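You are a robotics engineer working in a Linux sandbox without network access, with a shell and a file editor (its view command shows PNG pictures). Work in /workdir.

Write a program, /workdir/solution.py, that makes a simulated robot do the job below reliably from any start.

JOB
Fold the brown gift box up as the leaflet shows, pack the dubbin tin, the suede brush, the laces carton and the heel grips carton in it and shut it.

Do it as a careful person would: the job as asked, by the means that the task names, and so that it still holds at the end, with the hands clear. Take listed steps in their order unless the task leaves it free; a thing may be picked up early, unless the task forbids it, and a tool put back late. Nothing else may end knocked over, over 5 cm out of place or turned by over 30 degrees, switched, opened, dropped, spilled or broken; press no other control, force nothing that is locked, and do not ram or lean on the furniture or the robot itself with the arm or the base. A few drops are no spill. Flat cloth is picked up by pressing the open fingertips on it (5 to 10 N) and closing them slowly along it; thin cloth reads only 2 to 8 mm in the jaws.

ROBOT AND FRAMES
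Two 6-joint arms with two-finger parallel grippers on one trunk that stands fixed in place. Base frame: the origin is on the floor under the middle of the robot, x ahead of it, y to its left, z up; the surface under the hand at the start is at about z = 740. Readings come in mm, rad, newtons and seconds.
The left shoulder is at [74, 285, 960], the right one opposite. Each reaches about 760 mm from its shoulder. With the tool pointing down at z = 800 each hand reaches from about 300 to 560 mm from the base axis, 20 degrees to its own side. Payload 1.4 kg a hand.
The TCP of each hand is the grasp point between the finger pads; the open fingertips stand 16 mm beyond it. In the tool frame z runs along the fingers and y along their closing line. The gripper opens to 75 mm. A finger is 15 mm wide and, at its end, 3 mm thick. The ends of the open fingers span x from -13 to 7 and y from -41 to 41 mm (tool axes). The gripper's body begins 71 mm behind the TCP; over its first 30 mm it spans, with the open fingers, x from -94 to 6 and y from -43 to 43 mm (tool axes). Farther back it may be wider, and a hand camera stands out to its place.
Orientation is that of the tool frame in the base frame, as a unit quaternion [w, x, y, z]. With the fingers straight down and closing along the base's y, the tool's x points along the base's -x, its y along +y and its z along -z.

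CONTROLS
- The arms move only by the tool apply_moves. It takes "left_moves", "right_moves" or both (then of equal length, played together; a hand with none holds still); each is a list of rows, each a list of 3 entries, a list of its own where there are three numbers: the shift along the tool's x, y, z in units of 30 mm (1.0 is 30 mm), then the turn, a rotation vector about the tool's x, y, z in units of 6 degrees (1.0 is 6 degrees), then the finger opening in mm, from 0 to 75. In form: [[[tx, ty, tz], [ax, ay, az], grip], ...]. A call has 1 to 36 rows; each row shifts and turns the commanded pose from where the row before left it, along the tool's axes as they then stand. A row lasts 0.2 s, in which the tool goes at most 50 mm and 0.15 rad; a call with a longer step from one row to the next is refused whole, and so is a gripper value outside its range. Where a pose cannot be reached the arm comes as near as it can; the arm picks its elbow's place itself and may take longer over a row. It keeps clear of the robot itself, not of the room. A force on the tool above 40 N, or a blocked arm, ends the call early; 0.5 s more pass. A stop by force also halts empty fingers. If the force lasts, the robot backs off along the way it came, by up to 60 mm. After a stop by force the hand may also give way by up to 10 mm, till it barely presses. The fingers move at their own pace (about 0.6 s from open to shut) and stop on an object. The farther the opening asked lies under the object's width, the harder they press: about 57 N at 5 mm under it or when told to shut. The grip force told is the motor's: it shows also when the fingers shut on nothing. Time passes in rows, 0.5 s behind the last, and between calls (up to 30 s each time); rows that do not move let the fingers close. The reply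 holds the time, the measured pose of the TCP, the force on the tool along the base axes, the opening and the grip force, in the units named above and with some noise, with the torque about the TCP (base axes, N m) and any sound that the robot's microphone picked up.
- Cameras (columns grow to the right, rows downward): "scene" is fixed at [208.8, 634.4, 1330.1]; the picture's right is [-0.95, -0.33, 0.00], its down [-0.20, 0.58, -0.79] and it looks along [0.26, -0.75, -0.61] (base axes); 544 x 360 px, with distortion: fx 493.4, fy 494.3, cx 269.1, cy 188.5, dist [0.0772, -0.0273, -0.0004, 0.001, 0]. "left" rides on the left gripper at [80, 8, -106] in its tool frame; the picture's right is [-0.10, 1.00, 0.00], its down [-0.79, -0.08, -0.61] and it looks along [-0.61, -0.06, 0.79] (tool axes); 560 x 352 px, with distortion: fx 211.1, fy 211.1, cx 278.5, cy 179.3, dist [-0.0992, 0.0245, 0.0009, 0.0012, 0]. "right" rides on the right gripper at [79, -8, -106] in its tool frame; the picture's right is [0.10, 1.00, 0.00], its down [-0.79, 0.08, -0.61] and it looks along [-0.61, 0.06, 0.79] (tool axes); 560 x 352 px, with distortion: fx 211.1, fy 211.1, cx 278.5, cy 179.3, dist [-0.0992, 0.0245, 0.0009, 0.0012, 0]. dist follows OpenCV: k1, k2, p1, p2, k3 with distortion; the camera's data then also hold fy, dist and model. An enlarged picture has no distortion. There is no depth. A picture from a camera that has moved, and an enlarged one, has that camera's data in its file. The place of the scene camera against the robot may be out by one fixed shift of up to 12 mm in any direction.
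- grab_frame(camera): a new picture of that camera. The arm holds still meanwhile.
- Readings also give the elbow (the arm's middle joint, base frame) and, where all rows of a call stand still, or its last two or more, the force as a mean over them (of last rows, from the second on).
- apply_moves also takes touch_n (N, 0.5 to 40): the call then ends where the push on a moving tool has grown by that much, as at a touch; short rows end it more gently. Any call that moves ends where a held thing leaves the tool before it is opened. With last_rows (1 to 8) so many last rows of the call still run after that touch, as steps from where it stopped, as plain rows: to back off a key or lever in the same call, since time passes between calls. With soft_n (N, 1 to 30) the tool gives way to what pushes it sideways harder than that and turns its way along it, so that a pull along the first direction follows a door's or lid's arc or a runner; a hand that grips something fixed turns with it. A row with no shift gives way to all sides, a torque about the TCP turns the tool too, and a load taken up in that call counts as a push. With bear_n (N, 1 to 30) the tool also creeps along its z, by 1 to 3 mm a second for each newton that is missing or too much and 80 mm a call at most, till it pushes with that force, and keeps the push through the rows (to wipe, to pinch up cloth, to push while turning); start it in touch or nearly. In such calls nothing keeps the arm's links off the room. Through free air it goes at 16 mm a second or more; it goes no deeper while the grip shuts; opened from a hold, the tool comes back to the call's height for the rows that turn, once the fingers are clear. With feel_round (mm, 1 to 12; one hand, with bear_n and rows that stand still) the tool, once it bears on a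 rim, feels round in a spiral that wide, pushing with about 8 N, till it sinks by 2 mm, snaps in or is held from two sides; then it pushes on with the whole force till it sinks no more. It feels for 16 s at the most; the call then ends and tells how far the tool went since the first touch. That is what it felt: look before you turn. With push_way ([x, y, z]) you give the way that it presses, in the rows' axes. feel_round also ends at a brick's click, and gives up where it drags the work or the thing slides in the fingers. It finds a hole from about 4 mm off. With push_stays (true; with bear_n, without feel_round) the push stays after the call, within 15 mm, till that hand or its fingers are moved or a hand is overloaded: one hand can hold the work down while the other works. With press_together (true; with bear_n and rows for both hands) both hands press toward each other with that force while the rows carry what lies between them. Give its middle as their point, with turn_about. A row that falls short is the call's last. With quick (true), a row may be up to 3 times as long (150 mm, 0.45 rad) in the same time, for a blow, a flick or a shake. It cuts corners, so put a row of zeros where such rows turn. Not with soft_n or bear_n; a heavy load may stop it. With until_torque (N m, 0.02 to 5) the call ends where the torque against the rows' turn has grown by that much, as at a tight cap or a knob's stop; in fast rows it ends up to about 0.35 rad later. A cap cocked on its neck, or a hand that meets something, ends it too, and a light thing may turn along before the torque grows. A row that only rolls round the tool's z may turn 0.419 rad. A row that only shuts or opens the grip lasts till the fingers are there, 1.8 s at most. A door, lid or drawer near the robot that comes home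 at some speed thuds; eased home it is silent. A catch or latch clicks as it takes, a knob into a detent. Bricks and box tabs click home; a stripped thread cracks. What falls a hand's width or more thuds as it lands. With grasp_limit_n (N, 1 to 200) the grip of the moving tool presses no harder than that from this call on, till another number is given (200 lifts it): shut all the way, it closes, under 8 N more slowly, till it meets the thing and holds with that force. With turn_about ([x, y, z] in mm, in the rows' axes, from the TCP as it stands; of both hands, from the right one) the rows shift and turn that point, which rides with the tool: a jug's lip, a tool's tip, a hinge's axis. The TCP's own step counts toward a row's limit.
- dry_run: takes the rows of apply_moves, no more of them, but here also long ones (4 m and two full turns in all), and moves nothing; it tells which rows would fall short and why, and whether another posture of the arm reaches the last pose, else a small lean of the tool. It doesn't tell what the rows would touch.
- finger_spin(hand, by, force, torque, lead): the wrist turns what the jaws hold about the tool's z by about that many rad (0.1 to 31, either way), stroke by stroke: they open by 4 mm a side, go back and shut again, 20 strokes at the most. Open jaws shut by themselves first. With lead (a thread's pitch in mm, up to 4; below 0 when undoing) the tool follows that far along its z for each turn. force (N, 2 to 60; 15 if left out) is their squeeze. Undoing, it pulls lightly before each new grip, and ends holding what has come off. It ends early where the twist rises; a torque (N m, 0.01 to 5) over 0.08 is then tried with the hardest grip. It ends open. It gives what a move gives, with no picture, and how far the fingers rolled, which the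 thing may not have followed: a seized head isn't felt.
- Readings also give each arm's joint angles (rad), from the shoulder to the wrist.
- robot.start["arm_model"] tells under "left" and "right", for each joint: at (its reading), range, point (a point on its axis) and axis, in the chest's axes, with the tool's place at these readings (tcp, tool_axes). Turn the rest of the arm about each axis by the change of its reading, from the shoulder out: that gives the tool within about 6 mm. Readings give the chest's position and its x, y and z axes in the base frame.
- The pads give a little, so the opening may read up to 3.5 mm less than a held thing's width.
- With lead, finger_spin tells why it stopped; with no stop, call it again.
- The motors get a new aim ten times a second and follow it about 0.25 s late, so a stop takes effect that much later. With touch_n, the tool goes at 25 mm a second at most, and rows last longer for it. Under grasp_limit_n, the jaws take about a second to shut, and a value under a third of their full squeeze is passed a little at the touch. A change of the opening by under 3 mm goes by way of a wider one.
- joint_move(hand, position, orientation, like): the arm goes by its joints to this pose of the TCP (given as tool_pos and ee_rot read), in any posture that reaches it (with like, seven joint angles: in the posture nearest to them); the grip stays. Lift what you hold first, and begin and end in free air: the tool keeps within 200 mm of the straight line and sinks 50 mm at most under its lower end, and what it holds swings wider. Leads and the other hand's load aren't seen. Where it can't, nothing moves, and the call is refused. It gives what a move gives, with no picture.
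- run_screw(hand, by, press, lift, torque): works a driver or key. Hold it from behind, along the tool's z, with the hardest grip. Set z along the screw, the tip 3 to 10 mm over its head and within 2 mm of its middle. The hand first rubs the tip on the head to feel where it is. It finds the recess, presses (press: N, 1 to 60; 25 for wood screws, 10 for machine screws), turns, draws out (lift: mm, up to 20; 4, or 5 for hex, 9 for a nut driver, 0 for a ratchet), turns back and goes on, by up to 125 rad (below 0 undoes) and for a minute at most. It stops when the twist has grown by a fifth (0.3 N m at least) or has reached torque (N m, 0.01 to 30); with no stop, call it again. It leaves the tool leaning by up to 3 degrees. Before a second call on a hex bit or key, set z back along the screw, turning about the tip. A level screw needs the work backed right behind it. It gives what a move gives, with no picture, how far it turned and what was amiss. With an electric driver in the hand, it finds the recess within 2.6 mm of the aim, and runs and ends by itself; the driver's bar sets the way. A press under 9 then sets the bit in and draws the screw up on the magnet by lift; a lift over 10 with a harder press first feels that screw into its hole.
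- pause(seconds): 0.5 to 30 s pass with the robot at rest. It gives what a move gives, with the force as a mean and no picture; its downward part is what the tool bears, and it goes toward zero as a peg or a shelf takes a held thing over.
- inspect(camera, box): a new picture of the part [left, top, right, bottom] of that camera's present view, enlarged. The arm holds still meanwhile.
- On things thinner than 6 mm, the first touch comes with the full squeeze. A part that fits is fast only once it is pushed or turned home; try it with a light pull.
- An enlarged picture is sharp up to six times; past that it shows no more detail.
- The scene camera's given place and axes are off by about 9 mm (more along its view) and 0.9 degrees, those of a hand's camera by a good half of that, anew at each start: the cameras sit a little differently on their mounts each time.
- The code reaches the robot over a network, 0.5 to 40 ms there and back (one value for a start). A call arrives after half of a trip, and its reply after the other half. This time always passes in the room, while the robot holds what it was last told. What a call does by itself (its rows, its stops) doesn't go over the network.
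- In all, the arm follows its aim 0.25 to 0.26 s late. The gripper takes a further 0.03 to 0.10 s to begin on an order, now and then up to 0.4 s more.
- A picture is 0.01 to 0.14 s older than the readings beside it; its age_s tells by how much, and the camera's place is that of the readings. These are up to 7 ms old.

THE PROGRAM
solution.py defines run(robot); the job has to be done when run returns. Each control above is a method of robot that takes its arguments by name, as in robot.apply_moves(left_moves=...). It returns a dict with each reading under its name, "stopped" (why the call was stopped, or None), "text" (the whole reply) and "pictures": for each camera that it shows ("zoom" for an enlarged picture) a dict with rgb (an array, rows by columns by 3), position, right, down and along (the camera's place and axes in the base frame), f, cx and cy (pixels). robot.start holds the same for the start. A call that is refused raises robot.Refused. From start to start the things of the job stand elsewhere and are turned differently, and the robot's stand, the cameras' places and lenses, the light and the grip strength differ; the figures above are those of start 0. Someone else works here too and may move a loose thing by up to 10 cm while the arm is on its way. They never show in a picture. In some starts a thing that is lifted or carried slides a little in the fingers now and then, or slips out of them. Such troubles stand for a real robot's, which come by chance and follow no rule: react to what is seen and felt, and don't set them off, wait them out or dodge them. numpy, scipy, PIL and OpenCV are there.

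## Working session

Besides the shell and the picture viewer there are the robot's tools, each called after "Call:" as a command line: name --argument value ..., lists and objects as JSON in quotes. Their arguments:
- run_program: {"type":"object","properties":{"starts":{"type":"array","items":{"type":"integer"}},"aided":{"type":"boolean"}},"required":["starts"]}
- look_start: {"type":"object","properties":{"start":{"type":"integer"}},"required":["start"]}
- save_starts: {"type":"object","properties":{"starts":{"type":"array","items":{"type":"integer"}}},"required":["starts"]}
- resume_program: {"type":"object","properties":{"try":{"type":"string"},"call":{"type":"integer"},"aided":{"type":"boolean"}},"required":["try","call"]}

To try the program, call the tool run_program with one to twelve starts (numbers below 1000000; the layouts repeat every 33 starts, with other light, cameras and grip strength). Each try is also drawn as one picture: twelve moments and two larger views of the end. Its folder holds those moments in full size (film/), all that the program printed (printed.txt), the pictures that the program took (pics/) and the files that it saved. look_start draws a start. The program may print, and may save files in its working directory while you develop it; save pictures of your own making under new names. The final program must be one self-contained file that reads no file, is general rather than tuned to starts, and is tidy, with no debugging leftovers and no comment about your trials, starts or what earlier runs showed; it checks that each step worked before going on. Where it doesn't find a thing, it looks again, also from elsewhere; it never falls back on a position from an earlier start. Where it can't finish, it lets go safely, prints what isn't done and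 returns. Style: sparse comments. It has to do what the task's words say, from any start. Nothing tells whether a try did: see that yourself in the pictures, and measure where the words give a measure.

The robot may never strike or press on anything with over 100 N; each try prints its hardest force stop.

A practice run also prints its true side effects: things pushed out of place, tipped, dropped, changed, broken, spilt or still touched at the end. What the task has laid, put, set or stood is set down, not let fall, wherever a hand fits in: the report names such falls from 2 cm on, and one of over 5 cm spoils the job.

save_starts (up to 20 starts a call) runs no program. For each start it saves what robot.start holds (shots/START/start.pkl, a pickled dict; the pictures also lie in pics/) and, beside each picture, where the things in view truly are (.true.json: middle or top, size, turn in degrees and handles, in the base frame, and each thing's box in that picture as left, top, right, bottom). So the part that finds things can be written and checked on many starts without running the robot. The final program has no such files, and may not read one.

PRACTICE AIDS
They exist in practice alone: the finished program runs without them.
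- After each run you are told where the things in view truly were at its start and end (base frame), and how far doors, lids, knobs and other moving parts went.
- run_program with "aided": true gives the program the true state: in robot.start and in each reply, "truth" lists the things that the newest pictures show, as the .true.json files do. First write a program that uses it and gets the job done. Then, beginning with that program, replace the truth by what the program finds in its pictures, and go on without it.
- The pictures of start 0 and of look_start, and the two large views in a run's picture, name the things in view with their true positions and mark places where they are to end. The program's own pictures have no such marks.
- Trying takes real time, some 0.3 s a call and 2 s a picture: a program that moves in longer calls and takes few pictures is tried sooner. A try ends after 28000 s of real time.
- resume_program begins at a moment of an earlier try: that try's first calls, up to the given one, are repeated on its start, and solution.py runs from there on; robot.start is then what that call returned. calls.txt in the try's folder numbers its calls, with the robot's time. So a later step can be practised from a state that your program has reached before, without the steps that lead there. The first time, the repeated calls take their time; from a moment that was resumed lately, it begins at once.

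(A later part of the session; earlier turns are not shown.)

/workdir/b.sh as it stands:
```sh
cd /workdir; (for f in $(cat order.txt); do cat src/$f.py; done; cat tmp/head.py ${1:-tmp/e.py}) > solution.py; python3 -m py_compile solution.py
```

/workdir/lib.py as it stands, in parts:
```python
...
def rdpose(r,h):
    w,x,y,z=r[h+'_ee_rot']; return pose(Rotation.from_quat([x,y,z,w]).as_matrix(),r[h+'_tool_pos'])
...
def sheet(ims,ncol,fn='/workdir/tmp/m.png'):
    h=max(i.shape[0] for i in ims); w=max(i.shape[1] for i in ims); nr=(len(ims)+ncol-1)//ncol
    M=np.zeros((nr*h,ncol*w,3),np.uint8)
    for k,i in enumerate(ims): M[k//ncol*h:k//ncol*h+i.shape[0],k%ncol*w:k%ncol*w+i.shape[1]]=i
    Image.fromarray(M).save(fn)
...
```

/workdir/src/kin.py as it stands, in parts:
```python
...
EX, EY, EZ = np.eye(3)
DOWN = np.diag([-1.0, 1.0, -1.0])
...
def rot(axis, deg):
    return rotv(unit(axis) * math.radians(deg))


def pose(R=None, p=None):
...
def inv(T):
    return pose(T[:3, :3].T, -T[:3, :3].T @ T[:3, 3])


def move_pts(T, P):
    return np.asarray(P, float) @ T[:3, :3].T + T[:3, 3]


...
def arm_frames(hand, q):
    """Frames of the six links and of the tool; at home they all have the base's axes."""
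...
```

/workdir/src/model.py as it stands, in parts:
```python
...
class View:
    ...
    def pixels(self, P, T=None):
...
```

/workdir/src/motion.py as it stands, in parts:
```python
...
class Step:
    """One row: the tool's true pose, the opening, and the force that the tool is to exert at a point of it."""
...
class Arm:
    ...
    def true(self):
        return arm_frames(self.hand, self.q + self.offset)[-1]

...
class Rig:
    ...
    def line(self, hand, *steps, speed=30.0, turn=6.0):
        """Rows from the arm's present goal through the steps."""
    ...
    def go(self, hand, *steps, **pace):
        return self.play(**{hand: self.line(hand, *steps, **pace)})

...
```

View /workdir/tmp/m.png

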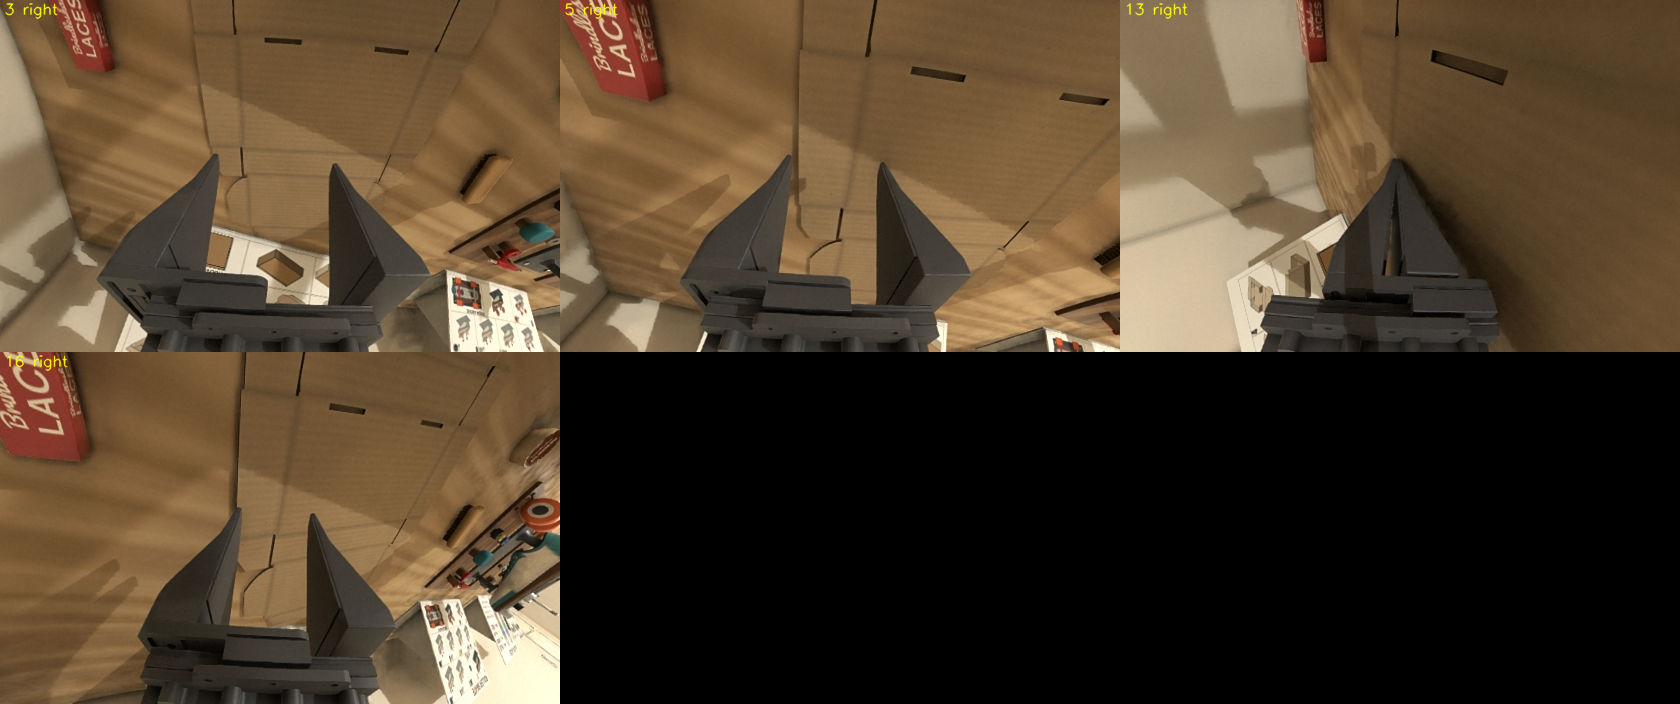

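```bash
cd /workdir; cat >> lib.py <<'E'
def shot_truth(s):
    T={}
    for c in('scene','left','right'):
        d=json.load(open(f'/workdir/shots/{s}/pics/000_{c}.true.json'))
        for t in d['things']: T[t['name']]=t
    return T
E
python3 - <<'E'
s=open('/workdir/tmp/lay.py').read()
a=s.index("    T={}"); b=s.index("    def pp")
open('/workdir/tmp/lay.py','w').write(s[:a]+"    T=shot_truth(s)\n"+s[b:])
E
./py tmp/lay.py && echo ok
```

```text
ok
```

View /workdir/tmp/m.png

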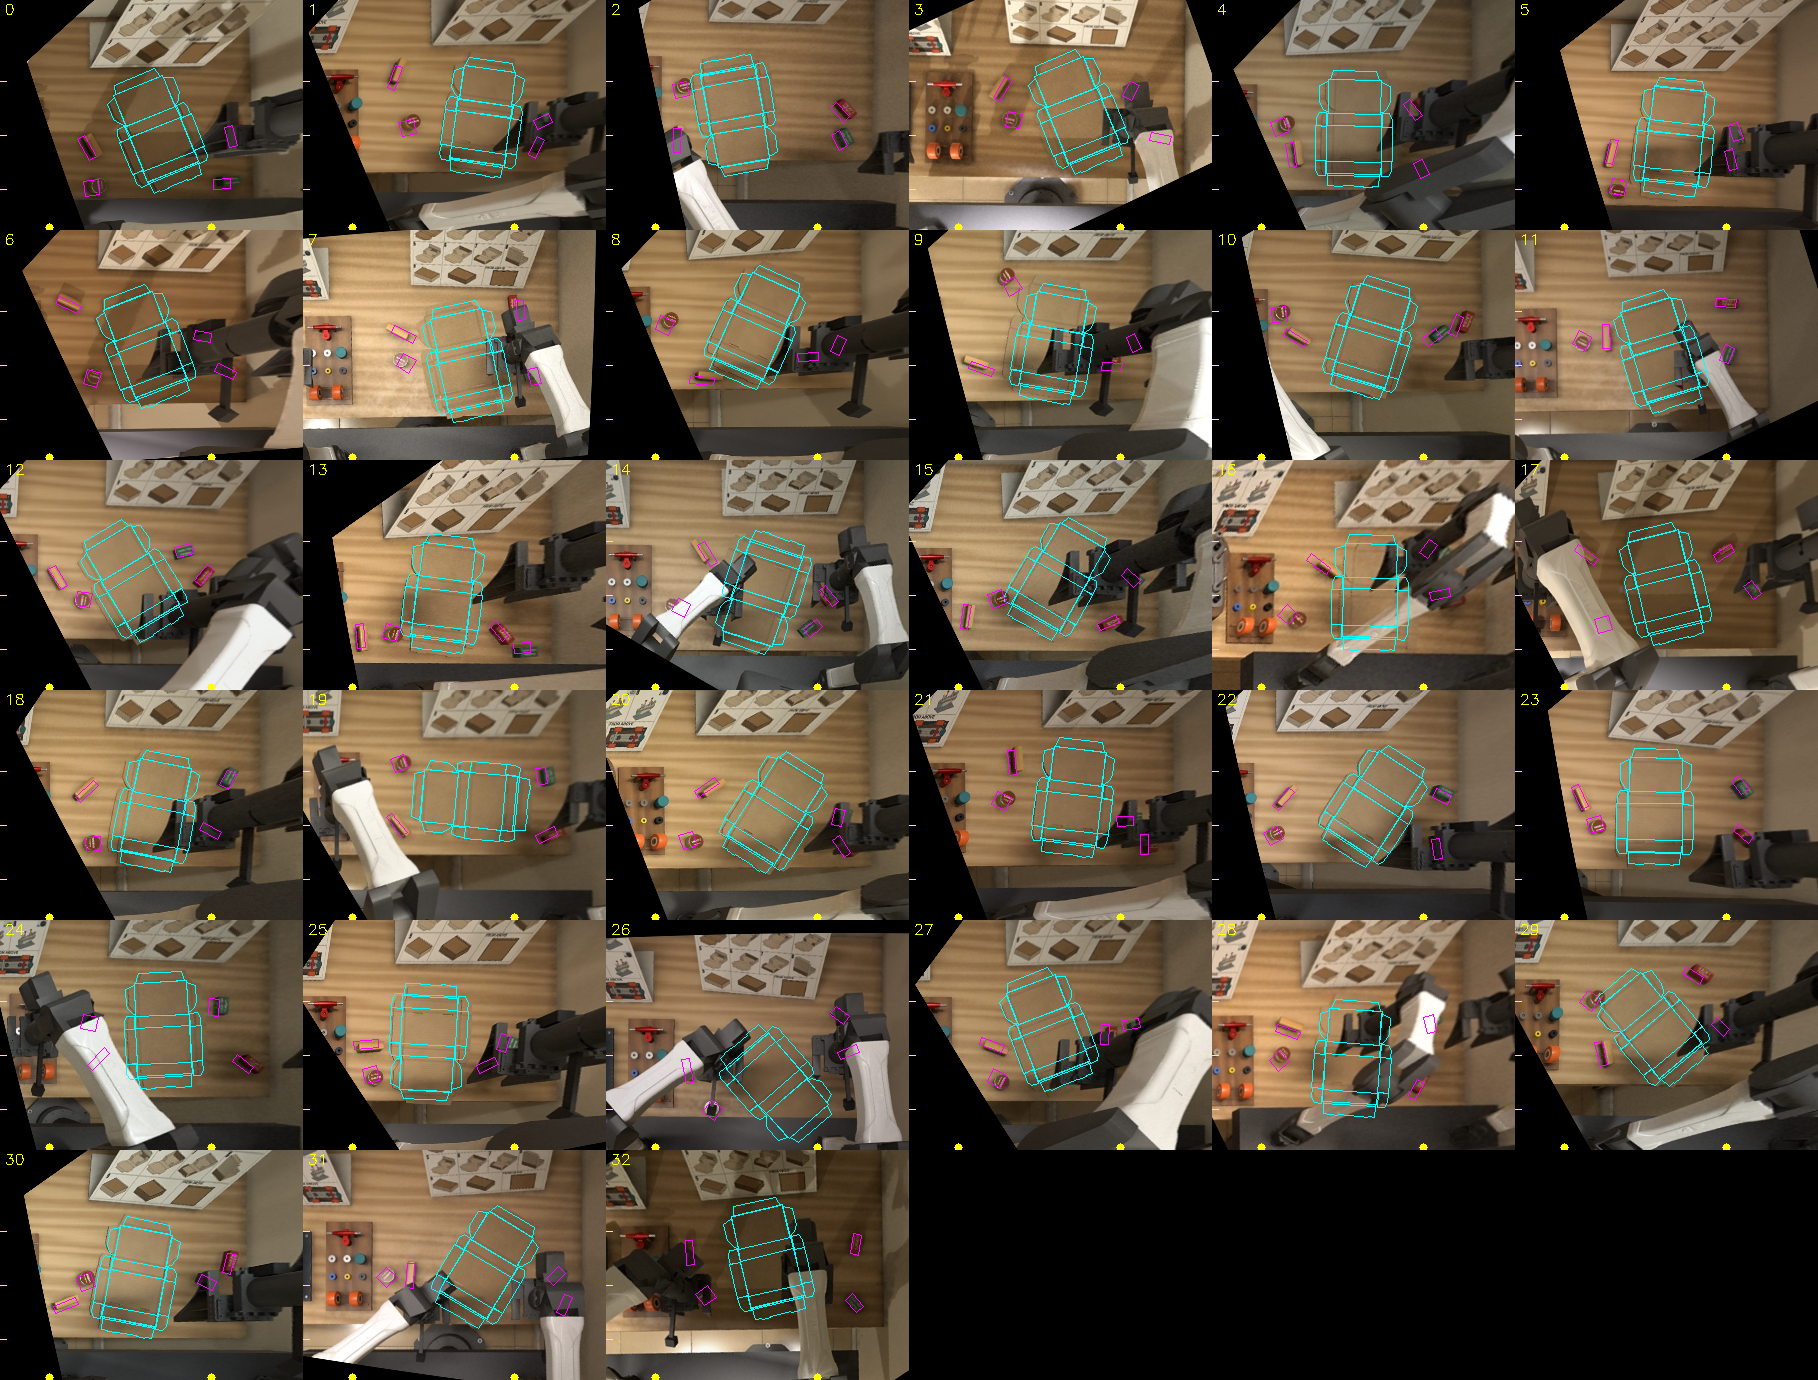

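```bash
cd /workdir; cat > tmp/e.py <<'E'
def exp(robot,rig):
    v=View(robot.start['pictures']['scene']); print(v.T)
    rig.go('left',Step(pose(rot(EZ,60)@DOWN,(150,560,980)),75))
    for R in (DOWN,rot(EZ,90)@DOWN,rot(EX,70)@DOWN,rot(EZ,-60)@rot(EX,60)@DOWN):
        T=pose(R,(400,-150,860))
        try: rig.go('right',Step(T,75))
        except Trouble as e: print(e); continue
        c=v.pixels(move_pts(T,(-20,0,-110))); robot.inspect(camera='scene',box=[int(c[0]-130),int(c[1]-86),int(c[0]+130),int(c[1]+86)])
    robot.grab_frame(camera='scene')
E
sh b.sh
```

```text
(no output)
```

Call:
run_program --starts '[4]'

```text
start 4: the program ran to its end; ended at 17 s after 10 calls; force stops 0; side effects: none; picture: runs/020_start4/film.png
truly, at the start (base frame, mm): brown gift box middle [369.0, -44.0, 741.0], turned -91.0 degrees; dubbin tin middle [432.0, 230.0, 751.0], turned 20.0 degrees; brown gift box inside top [370.0, -44.0, 743.0], turned -91.0 degrees; suede brush middle [327.0, 188.0, 753.0], turned 8.0 degrees; laces carton middle [494.0, -262.0, 749.0], turned 38.0 degrees; heel grips carton middle [277.0, -295.0, 749.0], turned 24.0 degrees; brown gift box right front ear middle [275.0, -165.0, 741.0], turned to -0.0 degrees (shut 90.0, open 0.0); brown gift box right side middle [366.0, -168.0, 741.0], turned to 0.0 degrees (shut 90.0, open 0.0); brown gift box front wall middle [279.0, -43.0, 741.0], turned to -0.0 degrees (shut 90.0, open 0.0); brown gift box wall top middle [255.0, -42.0, 741.0], turned to -0.0 degrees (shut 90.0, open 0.0); brown gift box inner wall middle [230.0, -41.0, 741.0], turned to 0.0 degrees (shut 90.0, open 0.0); brown gift box left front ear middle [280.0, 80.0, 741.0], turned to -0.0 degrees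 (shut 90.0, open 0.0); brown gift box right back ear middle [455.0, -169.0, 741.0], turned to 0.0 degrees (shut 90.0, open 0.0); brown gift box left side middle [371.0, 79.0, 741.0], turned to 0.0 degrees (shut 90.0, open 0.0); brown gift box back wall middle [458.0, -46.0, 741.0], turned to -0.0 degrees (shut 90.0, open 0.0); brown gift box left back ear middle [460.0, 77.0, 741.0], turned to 0.0 degrees (shut 90.0, open 0.0)
truly, at the end (base frame, mm): brown gift box middle [369.0, -44.0, 741.0], turned -91.0 degrees; dubbin tin middle [432.0, 230.0, 751.0], turned 20.0 degrees; brown gift box inside top [370.0, -44.0, 743.0], turned -91.0 degrees; suede brush middle [327.0, 188.0, 753.0], turned 8.0 degrees; laces carton middle [494.0, -262.0, 749.0], turned 38.0 degrees; heel grips carton middle [277.0, -295.0, 749.0], turned 24.0 degrees; brown gift box right side middle [366.0, -168.0, 741.0], turned to 0.0 degrees (shut 90.0, open 0.0); brown gift box right back ear middle [455.0, -169.0, 741.0], turned to 0.0 degrees (shut 90.0, open 0.0); brown gift box back wall middle [458.0, -46.0, 741.0], turned to -0.0 degrees (shut 90.0, open 0.0); brown gift box right front ear middle [275.0, -165.0, 741.0], turned to -0.0 degrees (shut 90.0, open 0.0); brown gift box right lid wing middle [542.0, -161.0, 741.0], turned to 0.0 degrees (shut 90.0, open 0.0); brown gift box front wall middle [279.0, -43.0, 741.0], turned to -0.0 degrees (shut 90.0, open 0.0); brown gift box lid middle [542.0, -48.0, 741.0], turned to -0.0 degrees (shut 90.0, open 0.0); brown gift box wall top middle [255.0, -42.0, 741.0], turned to -0.0 degrees (shut 90.0, open 0.0); brown gift box inner wall middle [230.0, -41.0, 741.0], turned to 0.0 degrees (shut 90.0, open 0.0); brown gift box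 left side middle [371.0, 79.0, 741.0], turned to 0.0 degrees (shut 90.0, open 0.0)
truly, parts that move: brown gift box right front ear turns from 90 (shut) to 0 (open) degrees: -0 at the start, -0 to -0 on the way, -0 at the end; brown gift box right side turns from 90 (shut) to 0 (open) degrees: 0 at the start, 0 to 0 on the way, 0 at the end; brown gift box front wall turns from 90 (shut) to 0 (open) degrees: -0 at the start, -0 to -0 on the way, -0 at the end; brown gift box wall top turns from 90 (shut) to 0 (open) degrees: -0 at the start, -0 to -0 on the way, -0 at the end; brown gift box inner wall turns from 90 (shut) to 0 (open) degrees: 0 at the start, 0 to 0 on the way, 0 at the end; brown gift box left front ear turns from 90 (shut) to 0 (open) degrees: -0 at the start, -0 to -0 on the way, -0 at the end; brown gift box right back ear turns from 90 (shut) to 0 (open) degrees: 0 at the start, 0 to 0 on the way, 0 at the end; brown gift box left side turns from 90 (shut) to 0 (open) degrees: 0 at the start, 0 to 0 on the way, 0 at the end
[[  -0.9   -0.3    0.3   94.2]
 [  -0.4    0.7   -0.6  528.3]
 [  -0.    -0.7   -0.7 1524.5]
 [   0.     0.     0.     1. ]]
```

```bash
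cd /workdir; cat > tmp/g.py <<'E'
from lib import *
import itertools
run=max(glob.glob('/workdir/runs/*'),key=os.path.getmtime)
L=pickle.load(open(run+'/log.pkl','rb')); ims=[]
def boxpts(x,y,z): return np.array(list(itertools.product(x,y,z)),float)
def wire(im,v,P,col):
    px=(v.pixels(P)+.5)*1.5
    for i in range(8):
        for b in(1,2,4):
            if i&b==0: cv2.line(im,tuple(px[i].astype(int).tolist()),tuple(px[i|b].astype(int).tolist()),col,1,cv2.LINE_AA)
for n,kw,r,C in L:
    if 'left_tool_pos' in r: last=r
    if n=='inspect':
        v=View(r['pictures']['zoom']); im=cv2.resize(np.clip(v.rgb*1.6,0,255).astype(np.uint8),None,fx=1.5,fy=1.5,interpolation=cv2.INTER_CUBIC)
        T=rdpose(last,'right'); q=np.array(last['right_joint angles'])[[0,1,3,4,5,6]]
        F=arm_frames('right',q+np.radians([-.2,0,.7,-.9,.3,2.7])); T=F[-1]
        wire(im,v,move_pts(T,boxpts((-94,6),(-43,43),(-71,-101))),(0,255,0))
        wire(im,v,move_pts(T,boxpts((-76,-12),(-32,32),(-101,-166))),(0,255,255))
        M=T@View(L[0][2]['pictures']['right']).T*0 if 0 else T@inv(rdpose(L[0][2],'right'))@View(L[0][2]['pictures']['right']).T
        wire(im,v,move_pts(M,boxpts((-12,30),(-21,21),(-23,2))),(255,0,255))
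        for s in(1,-1):
            p=(v.pixels(move_pts(T,(0,37.5*s,16)))+.5)*1.5; cv2.circle(im,tuple(p.astype(int).tolist()),2,(255,0,0),-1)
        for f in F[:6]:
            p=(v.pixels(f[:3,3])+.5)*1.5; cv2.circle(im,tuple(p.astype(int).tolist()),3,(255,255,0),-1)
        ims.append(im)
sheet(ims,2)
E
./py tmp/g.py
```

```text
(no output)
```

View /workdir/tmp/m.png

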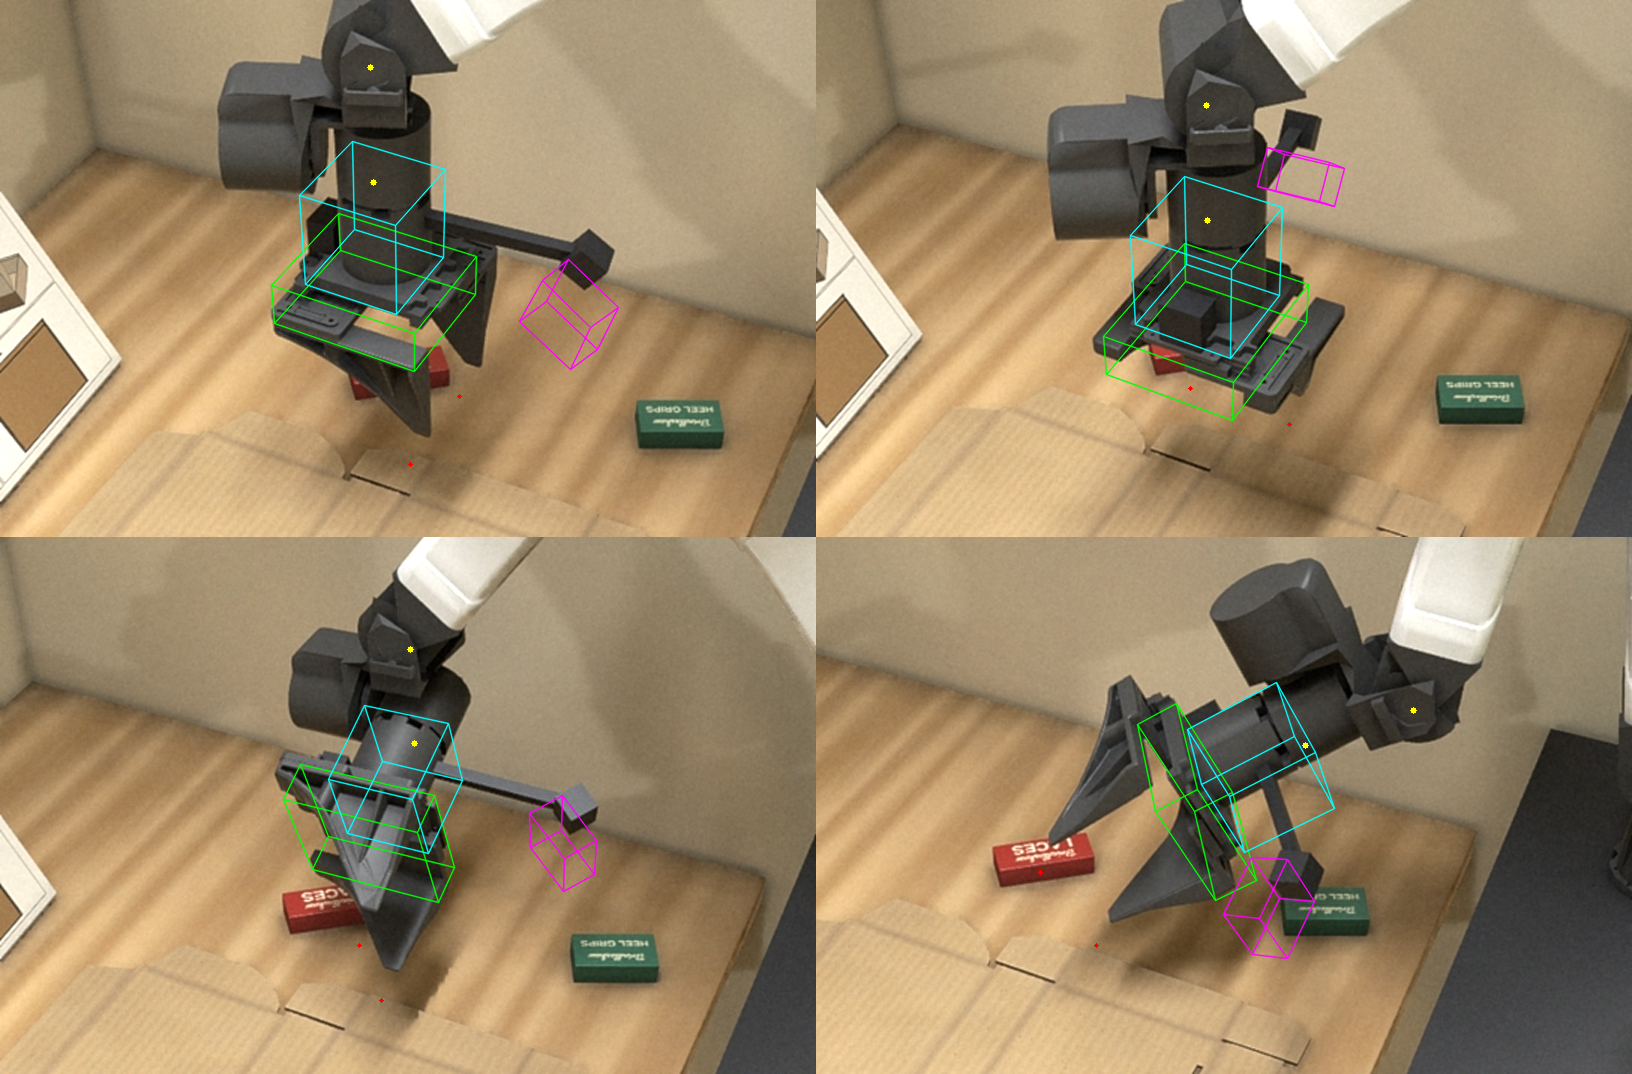

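```bash
cd /workdir && cat order.txt b.sh && wc -l src/*.py tmp/head.py tmp/e.py
```

```text
kin model motion fit world
cd /workdir; (for f in $(cat order.txt); do cat src/$f.py; done; cat tmp/head.py ${1:-tmp/e.py}) > solution.py; python3 -m py_compile solution.py
  263 src/fit.py
  112 src/kin.py
   94 src/model.py
  149 src/motion.py
   83 src/world.py
   22 tmp/head.py
    9 tmp/e.py
  732 total
```

```bash
cd /workdir && cat src/kin.py src/model.py src/motion.py
```

```text
import math
import re

import cv2
import numpy as np
from scipy import ndimage
from scipy.optimize import least_squares
from scipy.spatial.transform import Rotation

# ---------------------------------------------------------------- geometry

EX, EY, EZ = np.eye(3)
DOWN = np.diag([-1.0, 1.0, -1.0])
HANDS = ("left", "right")
SIDE = {"left": 1, "right": -1}


def vec(*a):
    return np.array(a, float)


def unit(v):
    return np.asarray(v, float) / np.linalg.norm(v)


def rotv(v):
    return cv2.Rodrigues(np.asarray(v, float))[0]


def logr(R):
    return Rotation.from_matrix(R).as_rotvec()


def rot(axis, deg):
    return rotv(unit(axis) * math.radians(deg))


def pose(R=None, p=None):
    T = np.eye(4)
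    if R is not None:
        T[:3, :3] = R
    if p is not None:
        T[:3, 3] = p
    return T


def inv(T):
    return pose(T[:3, :3].T, -T[:3, :3].T @ T[:3, 3])


def move_pts(T, P):
    return np.asarray(P, float) @ T[:3, :3].T + T[:3, 3]


def about(point, axis, deg):
    R = rot(axis, deg)
    return pose(R, np.asarray(point, float) - R @ point)


def blend(A, B, t):
    return pose(A[:3, :3] @ rotv(t * logr(A[:3, :3].T @ B[:3, :3])), A[:3, 3] + t * (B[:3, 3] - A[:3, 3]))


def gap(A, B):
    return np.linalg.norm(A[:3, 3] - B[:3, 3]), math.degrees(np.linalg.norm(logr(A[:3, :3].T @ B[:3, :3])))


def wrap(deg):
    return (deg + 180) % 360 - 180


def heading(v):
    return math.degrees(math.atan2(v[1], v[0]))


# ---------------------------------------------------------------- arm model

LOW = vec(-2.583, -1.535, 0.035, -1.535, 0.035, -2.059)
HIGH = vec(2.583, 2.059, 3.054, 1.535, 3.106, 2.059)
UPPER, FORE, FORE_BEND = 264.0, math.hypot(245, 60), math.atan2(60, 245)


def arm_frames(hand, q):
    """Frames of the six links and of the tool; at home they all have the base's axes."""
    s = SIDE[hand]
    axes = (-s * EZ, EY, EY, EY, s * EX, s * EZ)
    steps = ((60, 300 * s, 960), (20, 0, 0), (0, 0, 264), (245, 0, 60), (0, 0, -74), (0, 0, 0))
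    home = (0, 0, math.pi / 2, math.pi / 2, math.pi / 2, 0)
    T, out = np.eye(4), []
    for axis, step, a, a0 in zip(axes, steps, q, home):
        T = T @ pose(rotv(axis * (a - a0)), step)
        out.append(T)
    return out + [T @ pose(DOWN, (-44, 0, -166.3))]


def joints_for(hand, T):
    """Joint angles for a tool pose, and the least room to a limit (rad; below 0 if out of reach)."""
    s = SIDE[hand]
    x, z = T[:3, 0], T[:3, 2]
    w = T[:3, 3] - 44 * x - 166.3 * z - vec(60, 300 * s, 960)
    yaw = math.atan2(w[1], w[0])
    out, n = vec(math.cos(yaw), math.sin(yaw), 0), vec(-math.sin(yaw), math.cos(yaw), 0)
    pitch = math.atan2(-z @ out, -z[2])
    r, h = w @ out - 20 + 74 * math.sin(pitch), w[2] + 74 * math.cos(pitch)
    c = (r * r + h * h - UPPER ** 2 - FORE ** 2) / (2 * UPPER * FORE)
    bend = math.acos(min(max(c, -1), 1))
    q2 = math.pi / 2 - math.atan2(h, r) - math.atan2(FORE * math.sin(bend), UPPER + FORE * math.cos(bend))
    q3 = bend + FORE_BEND
    lean = math.asin(min(max(z @ n, -1), 1))
    local = (rotv(EZ * yaw) @ rotv(EY * pitch) @ rotv(EX * lean)).T @ -x
    q = vec(-s * yaw, q2, q3, pitch - q2 - q3 + math.pi, math.pi / 2 + s * lean, s * math.atan2(local[1], local[0]))
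    return q, min((q - LOW).min(), (HIGH - q).min(), (0.97 - c) * 3)


# ---------------------------------------------------------------- the box

# Box frame: origin under the middle of the base, x toward the lid, y to the left, z up.
TABLE, CARD = 740.0, 3.0


def mirrored(half):
    return half + [(u, -v) for u, v in half[::-1]]


# name: parent, a point of the crease, its axis, outline on the flat blank
PANELS = {
    "base": (None, (0, 0), (0, 0), mirrored([(67.5, 101.5), (-67.5, 101.5)])),
    "front": ("base", (-67.5, 0), (0, 1), mirrored([(-67.5, 101.5), (-110.5, 101.5)])),
    "rim": ("front", (-110.5, 0), (0, 1), mirrored([(-110.5, 97.8), (-117.4, 97.5)])),
    "inner": ("rim", (-117.4, 0), (0, 1), mirrored([(-117.4, 97.5), (-156.4, 94.5), (-156.4, 72.5), (-159.4, 70.5),
                                                    (-159.4, 39.5), (-156.4, 37.2)])),
    "back": ("base", (67.5, 0), (0, -1), mirrored([(110.5, 100.2), (67.5, 100.2)])),
    "lid": ("back", (110.5, 0), (0, -1), mirrored([(235.5, 97), (110.5, 97)])),
    "flap": ("lid", (235.5, 0), (0, -1), mirrored([(269.5, 80.1), (235.5, 90.8)])),
}
for _s in (1, -1):
    for _name, _parent, _point, _axis, _outline in (
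            ("side", "base", (0, 101.5), (_s, 0), [(64.2, 101.5), (64.2, 142.6), (-64.2, 142.6), (-64.2, 101.5)]),
            ("front ear", ("side", _s), (-64.2, 123), (0, 1),
             [(-64.2, 103.5), (-64.2, 141.1), (-99.5, 141.1), (-118.7, 130.7), (-118.7, 103.5)]),
            ("back ear", ("side", _s), (64.2, 123), (0, -1),
             [(64.2, 103.5), (113.7, 103.5), (113.7, 130.6), (94.2, 141.1), (64.2, 141.1)]),
            ("wing", "lid", (173, 97), (_s, 0),
             [(228, 97), (214, 130.8), (154, 130.8), (140, 124), (130, 117.3), (122.6, 110.5), (118, 103.7),
              (116.3, 97)])):
        PANELS[_name, _s] = (_parent, (_point[0], _point[1] * _s), _axis, [(u, v * _s) for u, v in _outline][::_s])
SLOTS = [[(-57.7, 37.2 * s), (-57.7, 73.5 * s), (-62.5, 73.5 * s), (-62.5, 37.2 * s)] for s in (1, -1)]


def panel_pose(name, angles):
    """Takes points of the flat blank to where the folds (degrees) put that panel, in the box frame."""
    parent, point, axis, _ = PANELS[name]
    if parent is None:
        return np.eye(4)
    return panel_pose(parent, angles) @ about((*point, CARD / 2), (*axis, 0), angles.get(name, 0.0))


# ---------------------------------------------------------------- pictures

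class View:
    def __init__(self, pic):
        self.rgb = pic["rgb"]
        u, _, vt = np.linalg.svd(np.array([pic["right"], pic["down"], pic["along"]], float).T)
        self.T = pose(u @ vt, pic["position"])
        self.f = vec(pic["f"], pic.get("fy", pic["f"]))
        self.c = vec(pic["cx"], pic["cy"])
        self.dist = np.array(pic.get("dist", np.zeros(5)), float)
        self.size = vec(self.rgb.shape[1], self.rgb.shape[0])
        self.mask = self._tones = None

    def tones(self):
        """Log brightness, two log colour ratios, and the mask."""
        if self._tones is None:
            r, g, b = np.log(self.rgb.astype(np.float32) + 6).transpose(2, 0, 1)
            mask = np.zeros_like(r) if self.mask is None else self.mask.astype(np.float32)
            self._tones = np.dstack([0.4 * r + 0.45 * g + 0.15 * b, r - g, g - b, mask])
        return self._tones

    def pixels(self, P, T=None):
        T = self.T if T is None else T
        d = (np.asarray(P, float) - T[:3, 3]) @ T[:3, :3]
        z = np.maximum(d[..., 2], 1e-3)
        x, y = d[..., 0] / z, d[..., 1] / z
        k1, k2, p1, p2, _ = self.dist
        r2 = np.minimum(x * x + y * y, 4.0)
        k = 1 + k1 * r2 + k2 * r2 * r2
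        return np.stack([x * k + 2 * p1 * x * y + p2 * (r2 + 2 * x * x),
                         y * k + p1 * (r2 + 2 * y * y) + 2 * p2 * x * y], -1) * self.f + self.c

    def rays(self, px):
        d = (np.asarray(px, float) - self.c) / self.f
        x, y = d[..., 0], d[..., 1]
        k1, k2, p1, p2, _ = self.dist
        for _ in range(12 if k1 else 0):
            r2 = x * x + y * y
            k = 1 + k1 * r2 + k2 * r2 * r2
            x, y = ((d[..., 0] - 2 * p1 * x * y - p2 * (r2 + 2 * x * x)) / k,
                    (d[..., 1] - p1 * (r2 + 2 * y * y) - 2 * p2 * x * y) / k)
        return np.stack([x, y, np.ones_like(x)], -1) @ self.T[:3, :3].T

    def on_level(self, px, z):
        d = self.rays(px)
        return self.T[:3, 3] + d * ((z - self.T[2, 3]) / d[..., 2])[..., None]

    def inside(self, px, margin=0):
        return ((px > margin) & (px < self.size - 1 - margin)).all(-1)


# ---------------------------------------------------------------- motion

STIFF = vec(80, 80, 80, 10, 10, 10)                 # N m / rad
STICK = np.radians([0.3, 1.15, 1.0, 1.5, 1.4, 1.7])  # lag of each joint behind its aim, from friction
TIP = 16.0


class Trouble(Exception):
    pass


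def jacobian(hand, q, point):
    s = SIDE[hand]
    axes = (-s * EZ, EY, EY, EY, s * EX, s * EZ)
    return np.array([np.cross(F[:3, :3] @ a, point - F[:3, 3]) for F, a in zip(arm_frames(hand, q), axes)]).T


class Step:
    """One row: the tool's true pose, the opening, and the force that the tool is to exert at a point of it."""

    def __init__(self, T, grip, force=(0, 0, 0), at=(0, 0, TIP)):
        self.T, self.grip, self.force, self.at = T, float(grip), np.array(force, float), np.array(at, float)

    def toward(self, other, t):
        return Step(blend(self.T, other.T, t), self.grip + t * (other.grip - self.grip),
                    self.force + t * (other.force - self.force), self.at + t * (other.at - self.at))


class Arm:
    def __init__(self, hand, reading):
        self.hand = hand
        self.offset = np.zeros(6)  # true joint angles less the read ones
        self.mount = None
        self.update(reading)
        self.resync()
        self.travel = np.zeros(6)

    def resync(self):
        self.aim = self.read.copy()
        self.q_goal = self.q.copy()
        self.goal = Step(self.true(), min(self.width, 75))
        self.way, self.trim = np.zeros(6), np.zeros(6)

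    def update(self, r):
        h = self.hand
        w, x, y, z = r[h + "_ee_rot"]
        self.q = np.array(r[h + "_joint angles"])[[0, 1, 3, 4, 5, 6]]
        self.read = pose(Rotation.from_quat([x, y, z, w]).as_matrix(), r[h + "_tool_pos"])
        self.q += joints_for(h, self.read)[0] - self.q if abs(joints_for(h, self.read)[0] - self.q).max() < 0.02 else 0
        self.width = r[h + "_gripper_width"]
        self.force = np.array(r[h + "_ft_force"])

    def true(self):
        return arm_frames(self.hand, self.q + self.offset)[-1]

    def set_offset(self, offset):
        self.offset = offset
        self.goal = Step(arm_frames(self.hand, self.q_goal + offset)[-1], self.goal.grip, self.goal.force, self.goal.at)

    def room(self, T):
        """How far the joints stay from their limits at a true pose of the tool."""
        q, room = joints_for(self.hand, T)
        q = q - self.offset
        return min(room + 0.05, (q - LOW).min(), (HIGH - q).min())

    def aim_for(self, step):
        """The pose to command so that friction and the wanted force leave the tool at the step's pose."""
        q = joints_for(self.hand, step.T)[0] - self.offset
        self.way = np.clip(self.way + (q - self.q_goal) / math.radians(0.12), -1, 1)
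        self.travel += abs(q - self.q_goal)
        self.trim *= np.exp(-abs(q - self.q_goal) / math.radians(8))
        self.q_goal, self.goal = q, step
        load = jacobian(self.hand, q + self.offset, move_pts(step.T, step.at)).T @ step.force / 1000
        q = q + STICK * self.way + self.trim + load / STIFF
        return arm_frames(self.hand, np.clip(q, LOW + 0.01, HIGH - 0.01))[-1]


class Rig:
    def __init__(self, robot):
        self.robot = robot
        self.arm = {h: Arm(h, robot.start) for h in HANDS}
        self.last = robot.start
        self.slips = 0

    def note(self, reading):
        self.last = reading
        for arm in self.arm.values():
            arm.update(reading)

    def play(self, left=None, right=None, **options):
        paths = {h: p for h, p in (("left", left), ("right", right)) if p}
        count = max(len(p) for p in paths.values())
        for h, path in paths.items():
            if min(self.arm[h].room(s.T) for s in path) < -0.005:
                raise Trouble(f"the {h} hand cannot reach")
        rows, origin = {h: [] for h in paths}, []
        for k in range(count):
            steps = {h: p[min(k, len(p) - 1)] for h, p in paths.items()}
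            aims = {h: self.arm[h].aim_for(s) for h, s in steps.items()}
            parts = max(math.ceil(max(d / 48, a / 8.3, 0.01)) for d, a in (gap(self.arm[h].aim, aims[h]) for h in paths))
            origin += [k] * parts
            for h in paths:
                arm = self.arm[h]
                first = arm.aim
                for i in range(parts):
                    T = blend(first, aims[h], (i + 1) / parts)
                    D = inv(arm.aim) @ T
                    rows[h].append([(D[:3, 3] / 30).tolist(), (np.degrees(logr(D[:3, :3])) / 6).tolist(), steps[h].grip])
                    arm.aim = T
        for k in range(0, len(origin), 36):
            self.note(self.robot.apply_moves(**{h + "_moves": r[k:k + 36] for h, r in rows.items()}, **options))
            why = self.last["stopped"]
            if why:
                for h in paths:
                    self.arm[h].resync()
                if "left the tool" not in why:
                    raise Trouble(why)
                self.slips += 1
                done = origin[min(k + int(re.search(r"row (\d+)", self.last["text"]).group(1)), len(origin)) - 1]
                return self.play(**{h: p[min(done, len(p) - 1):] for h, p in paths.items()}, **options)
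        return self.last

    def line(self, hand, *steps, speed=30.0, turn=6.0):
        """Rows from the arm's present goal through the steps."""
        out, a = [], self.arm[hand].goal
        for b in steps:
            d, ang = gap(a.T, b.T)
            n = math.ceil(max(d / speed, ang / turn, np.linalg.norm(b.force - a.force) / 4, 1))
            out += [a.toward(b, (i + 1) / n) for i in range(n)]
            a = b
        return out

    def go(self, hand, *steps, **pace):
        return self.play(**{hand: self.line(hand, *steps, **pace)})

    def settle(self, hand, within=0.8, tries=3):
        """In free air: takes out what the joints have fallen short of the goal."""
        arm = self.arm[hand]
        for _ in range(tries):
            if np.linalg.norm(move_pts(arm.true(), arm.goal.at) - move_pts(arm.goal.T, arm.goal.at)) < within:
                return
            miss = arm.q_goal - arm.q
            far = abs(miss) > np.radians([0.05, 0.05, 0.05, 0.12, 0.12, 0.3])
            turned = far & (miss * arm.way < 0)
            arm.trim = np.where(turned, -(arm.trim + miss), np.where(far, arm.trim + miss, arm.trim))
            arm.way = np.where(far, np.sign(miss), arm.way)
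            self.play(**{hand: [arm.goal]})
```

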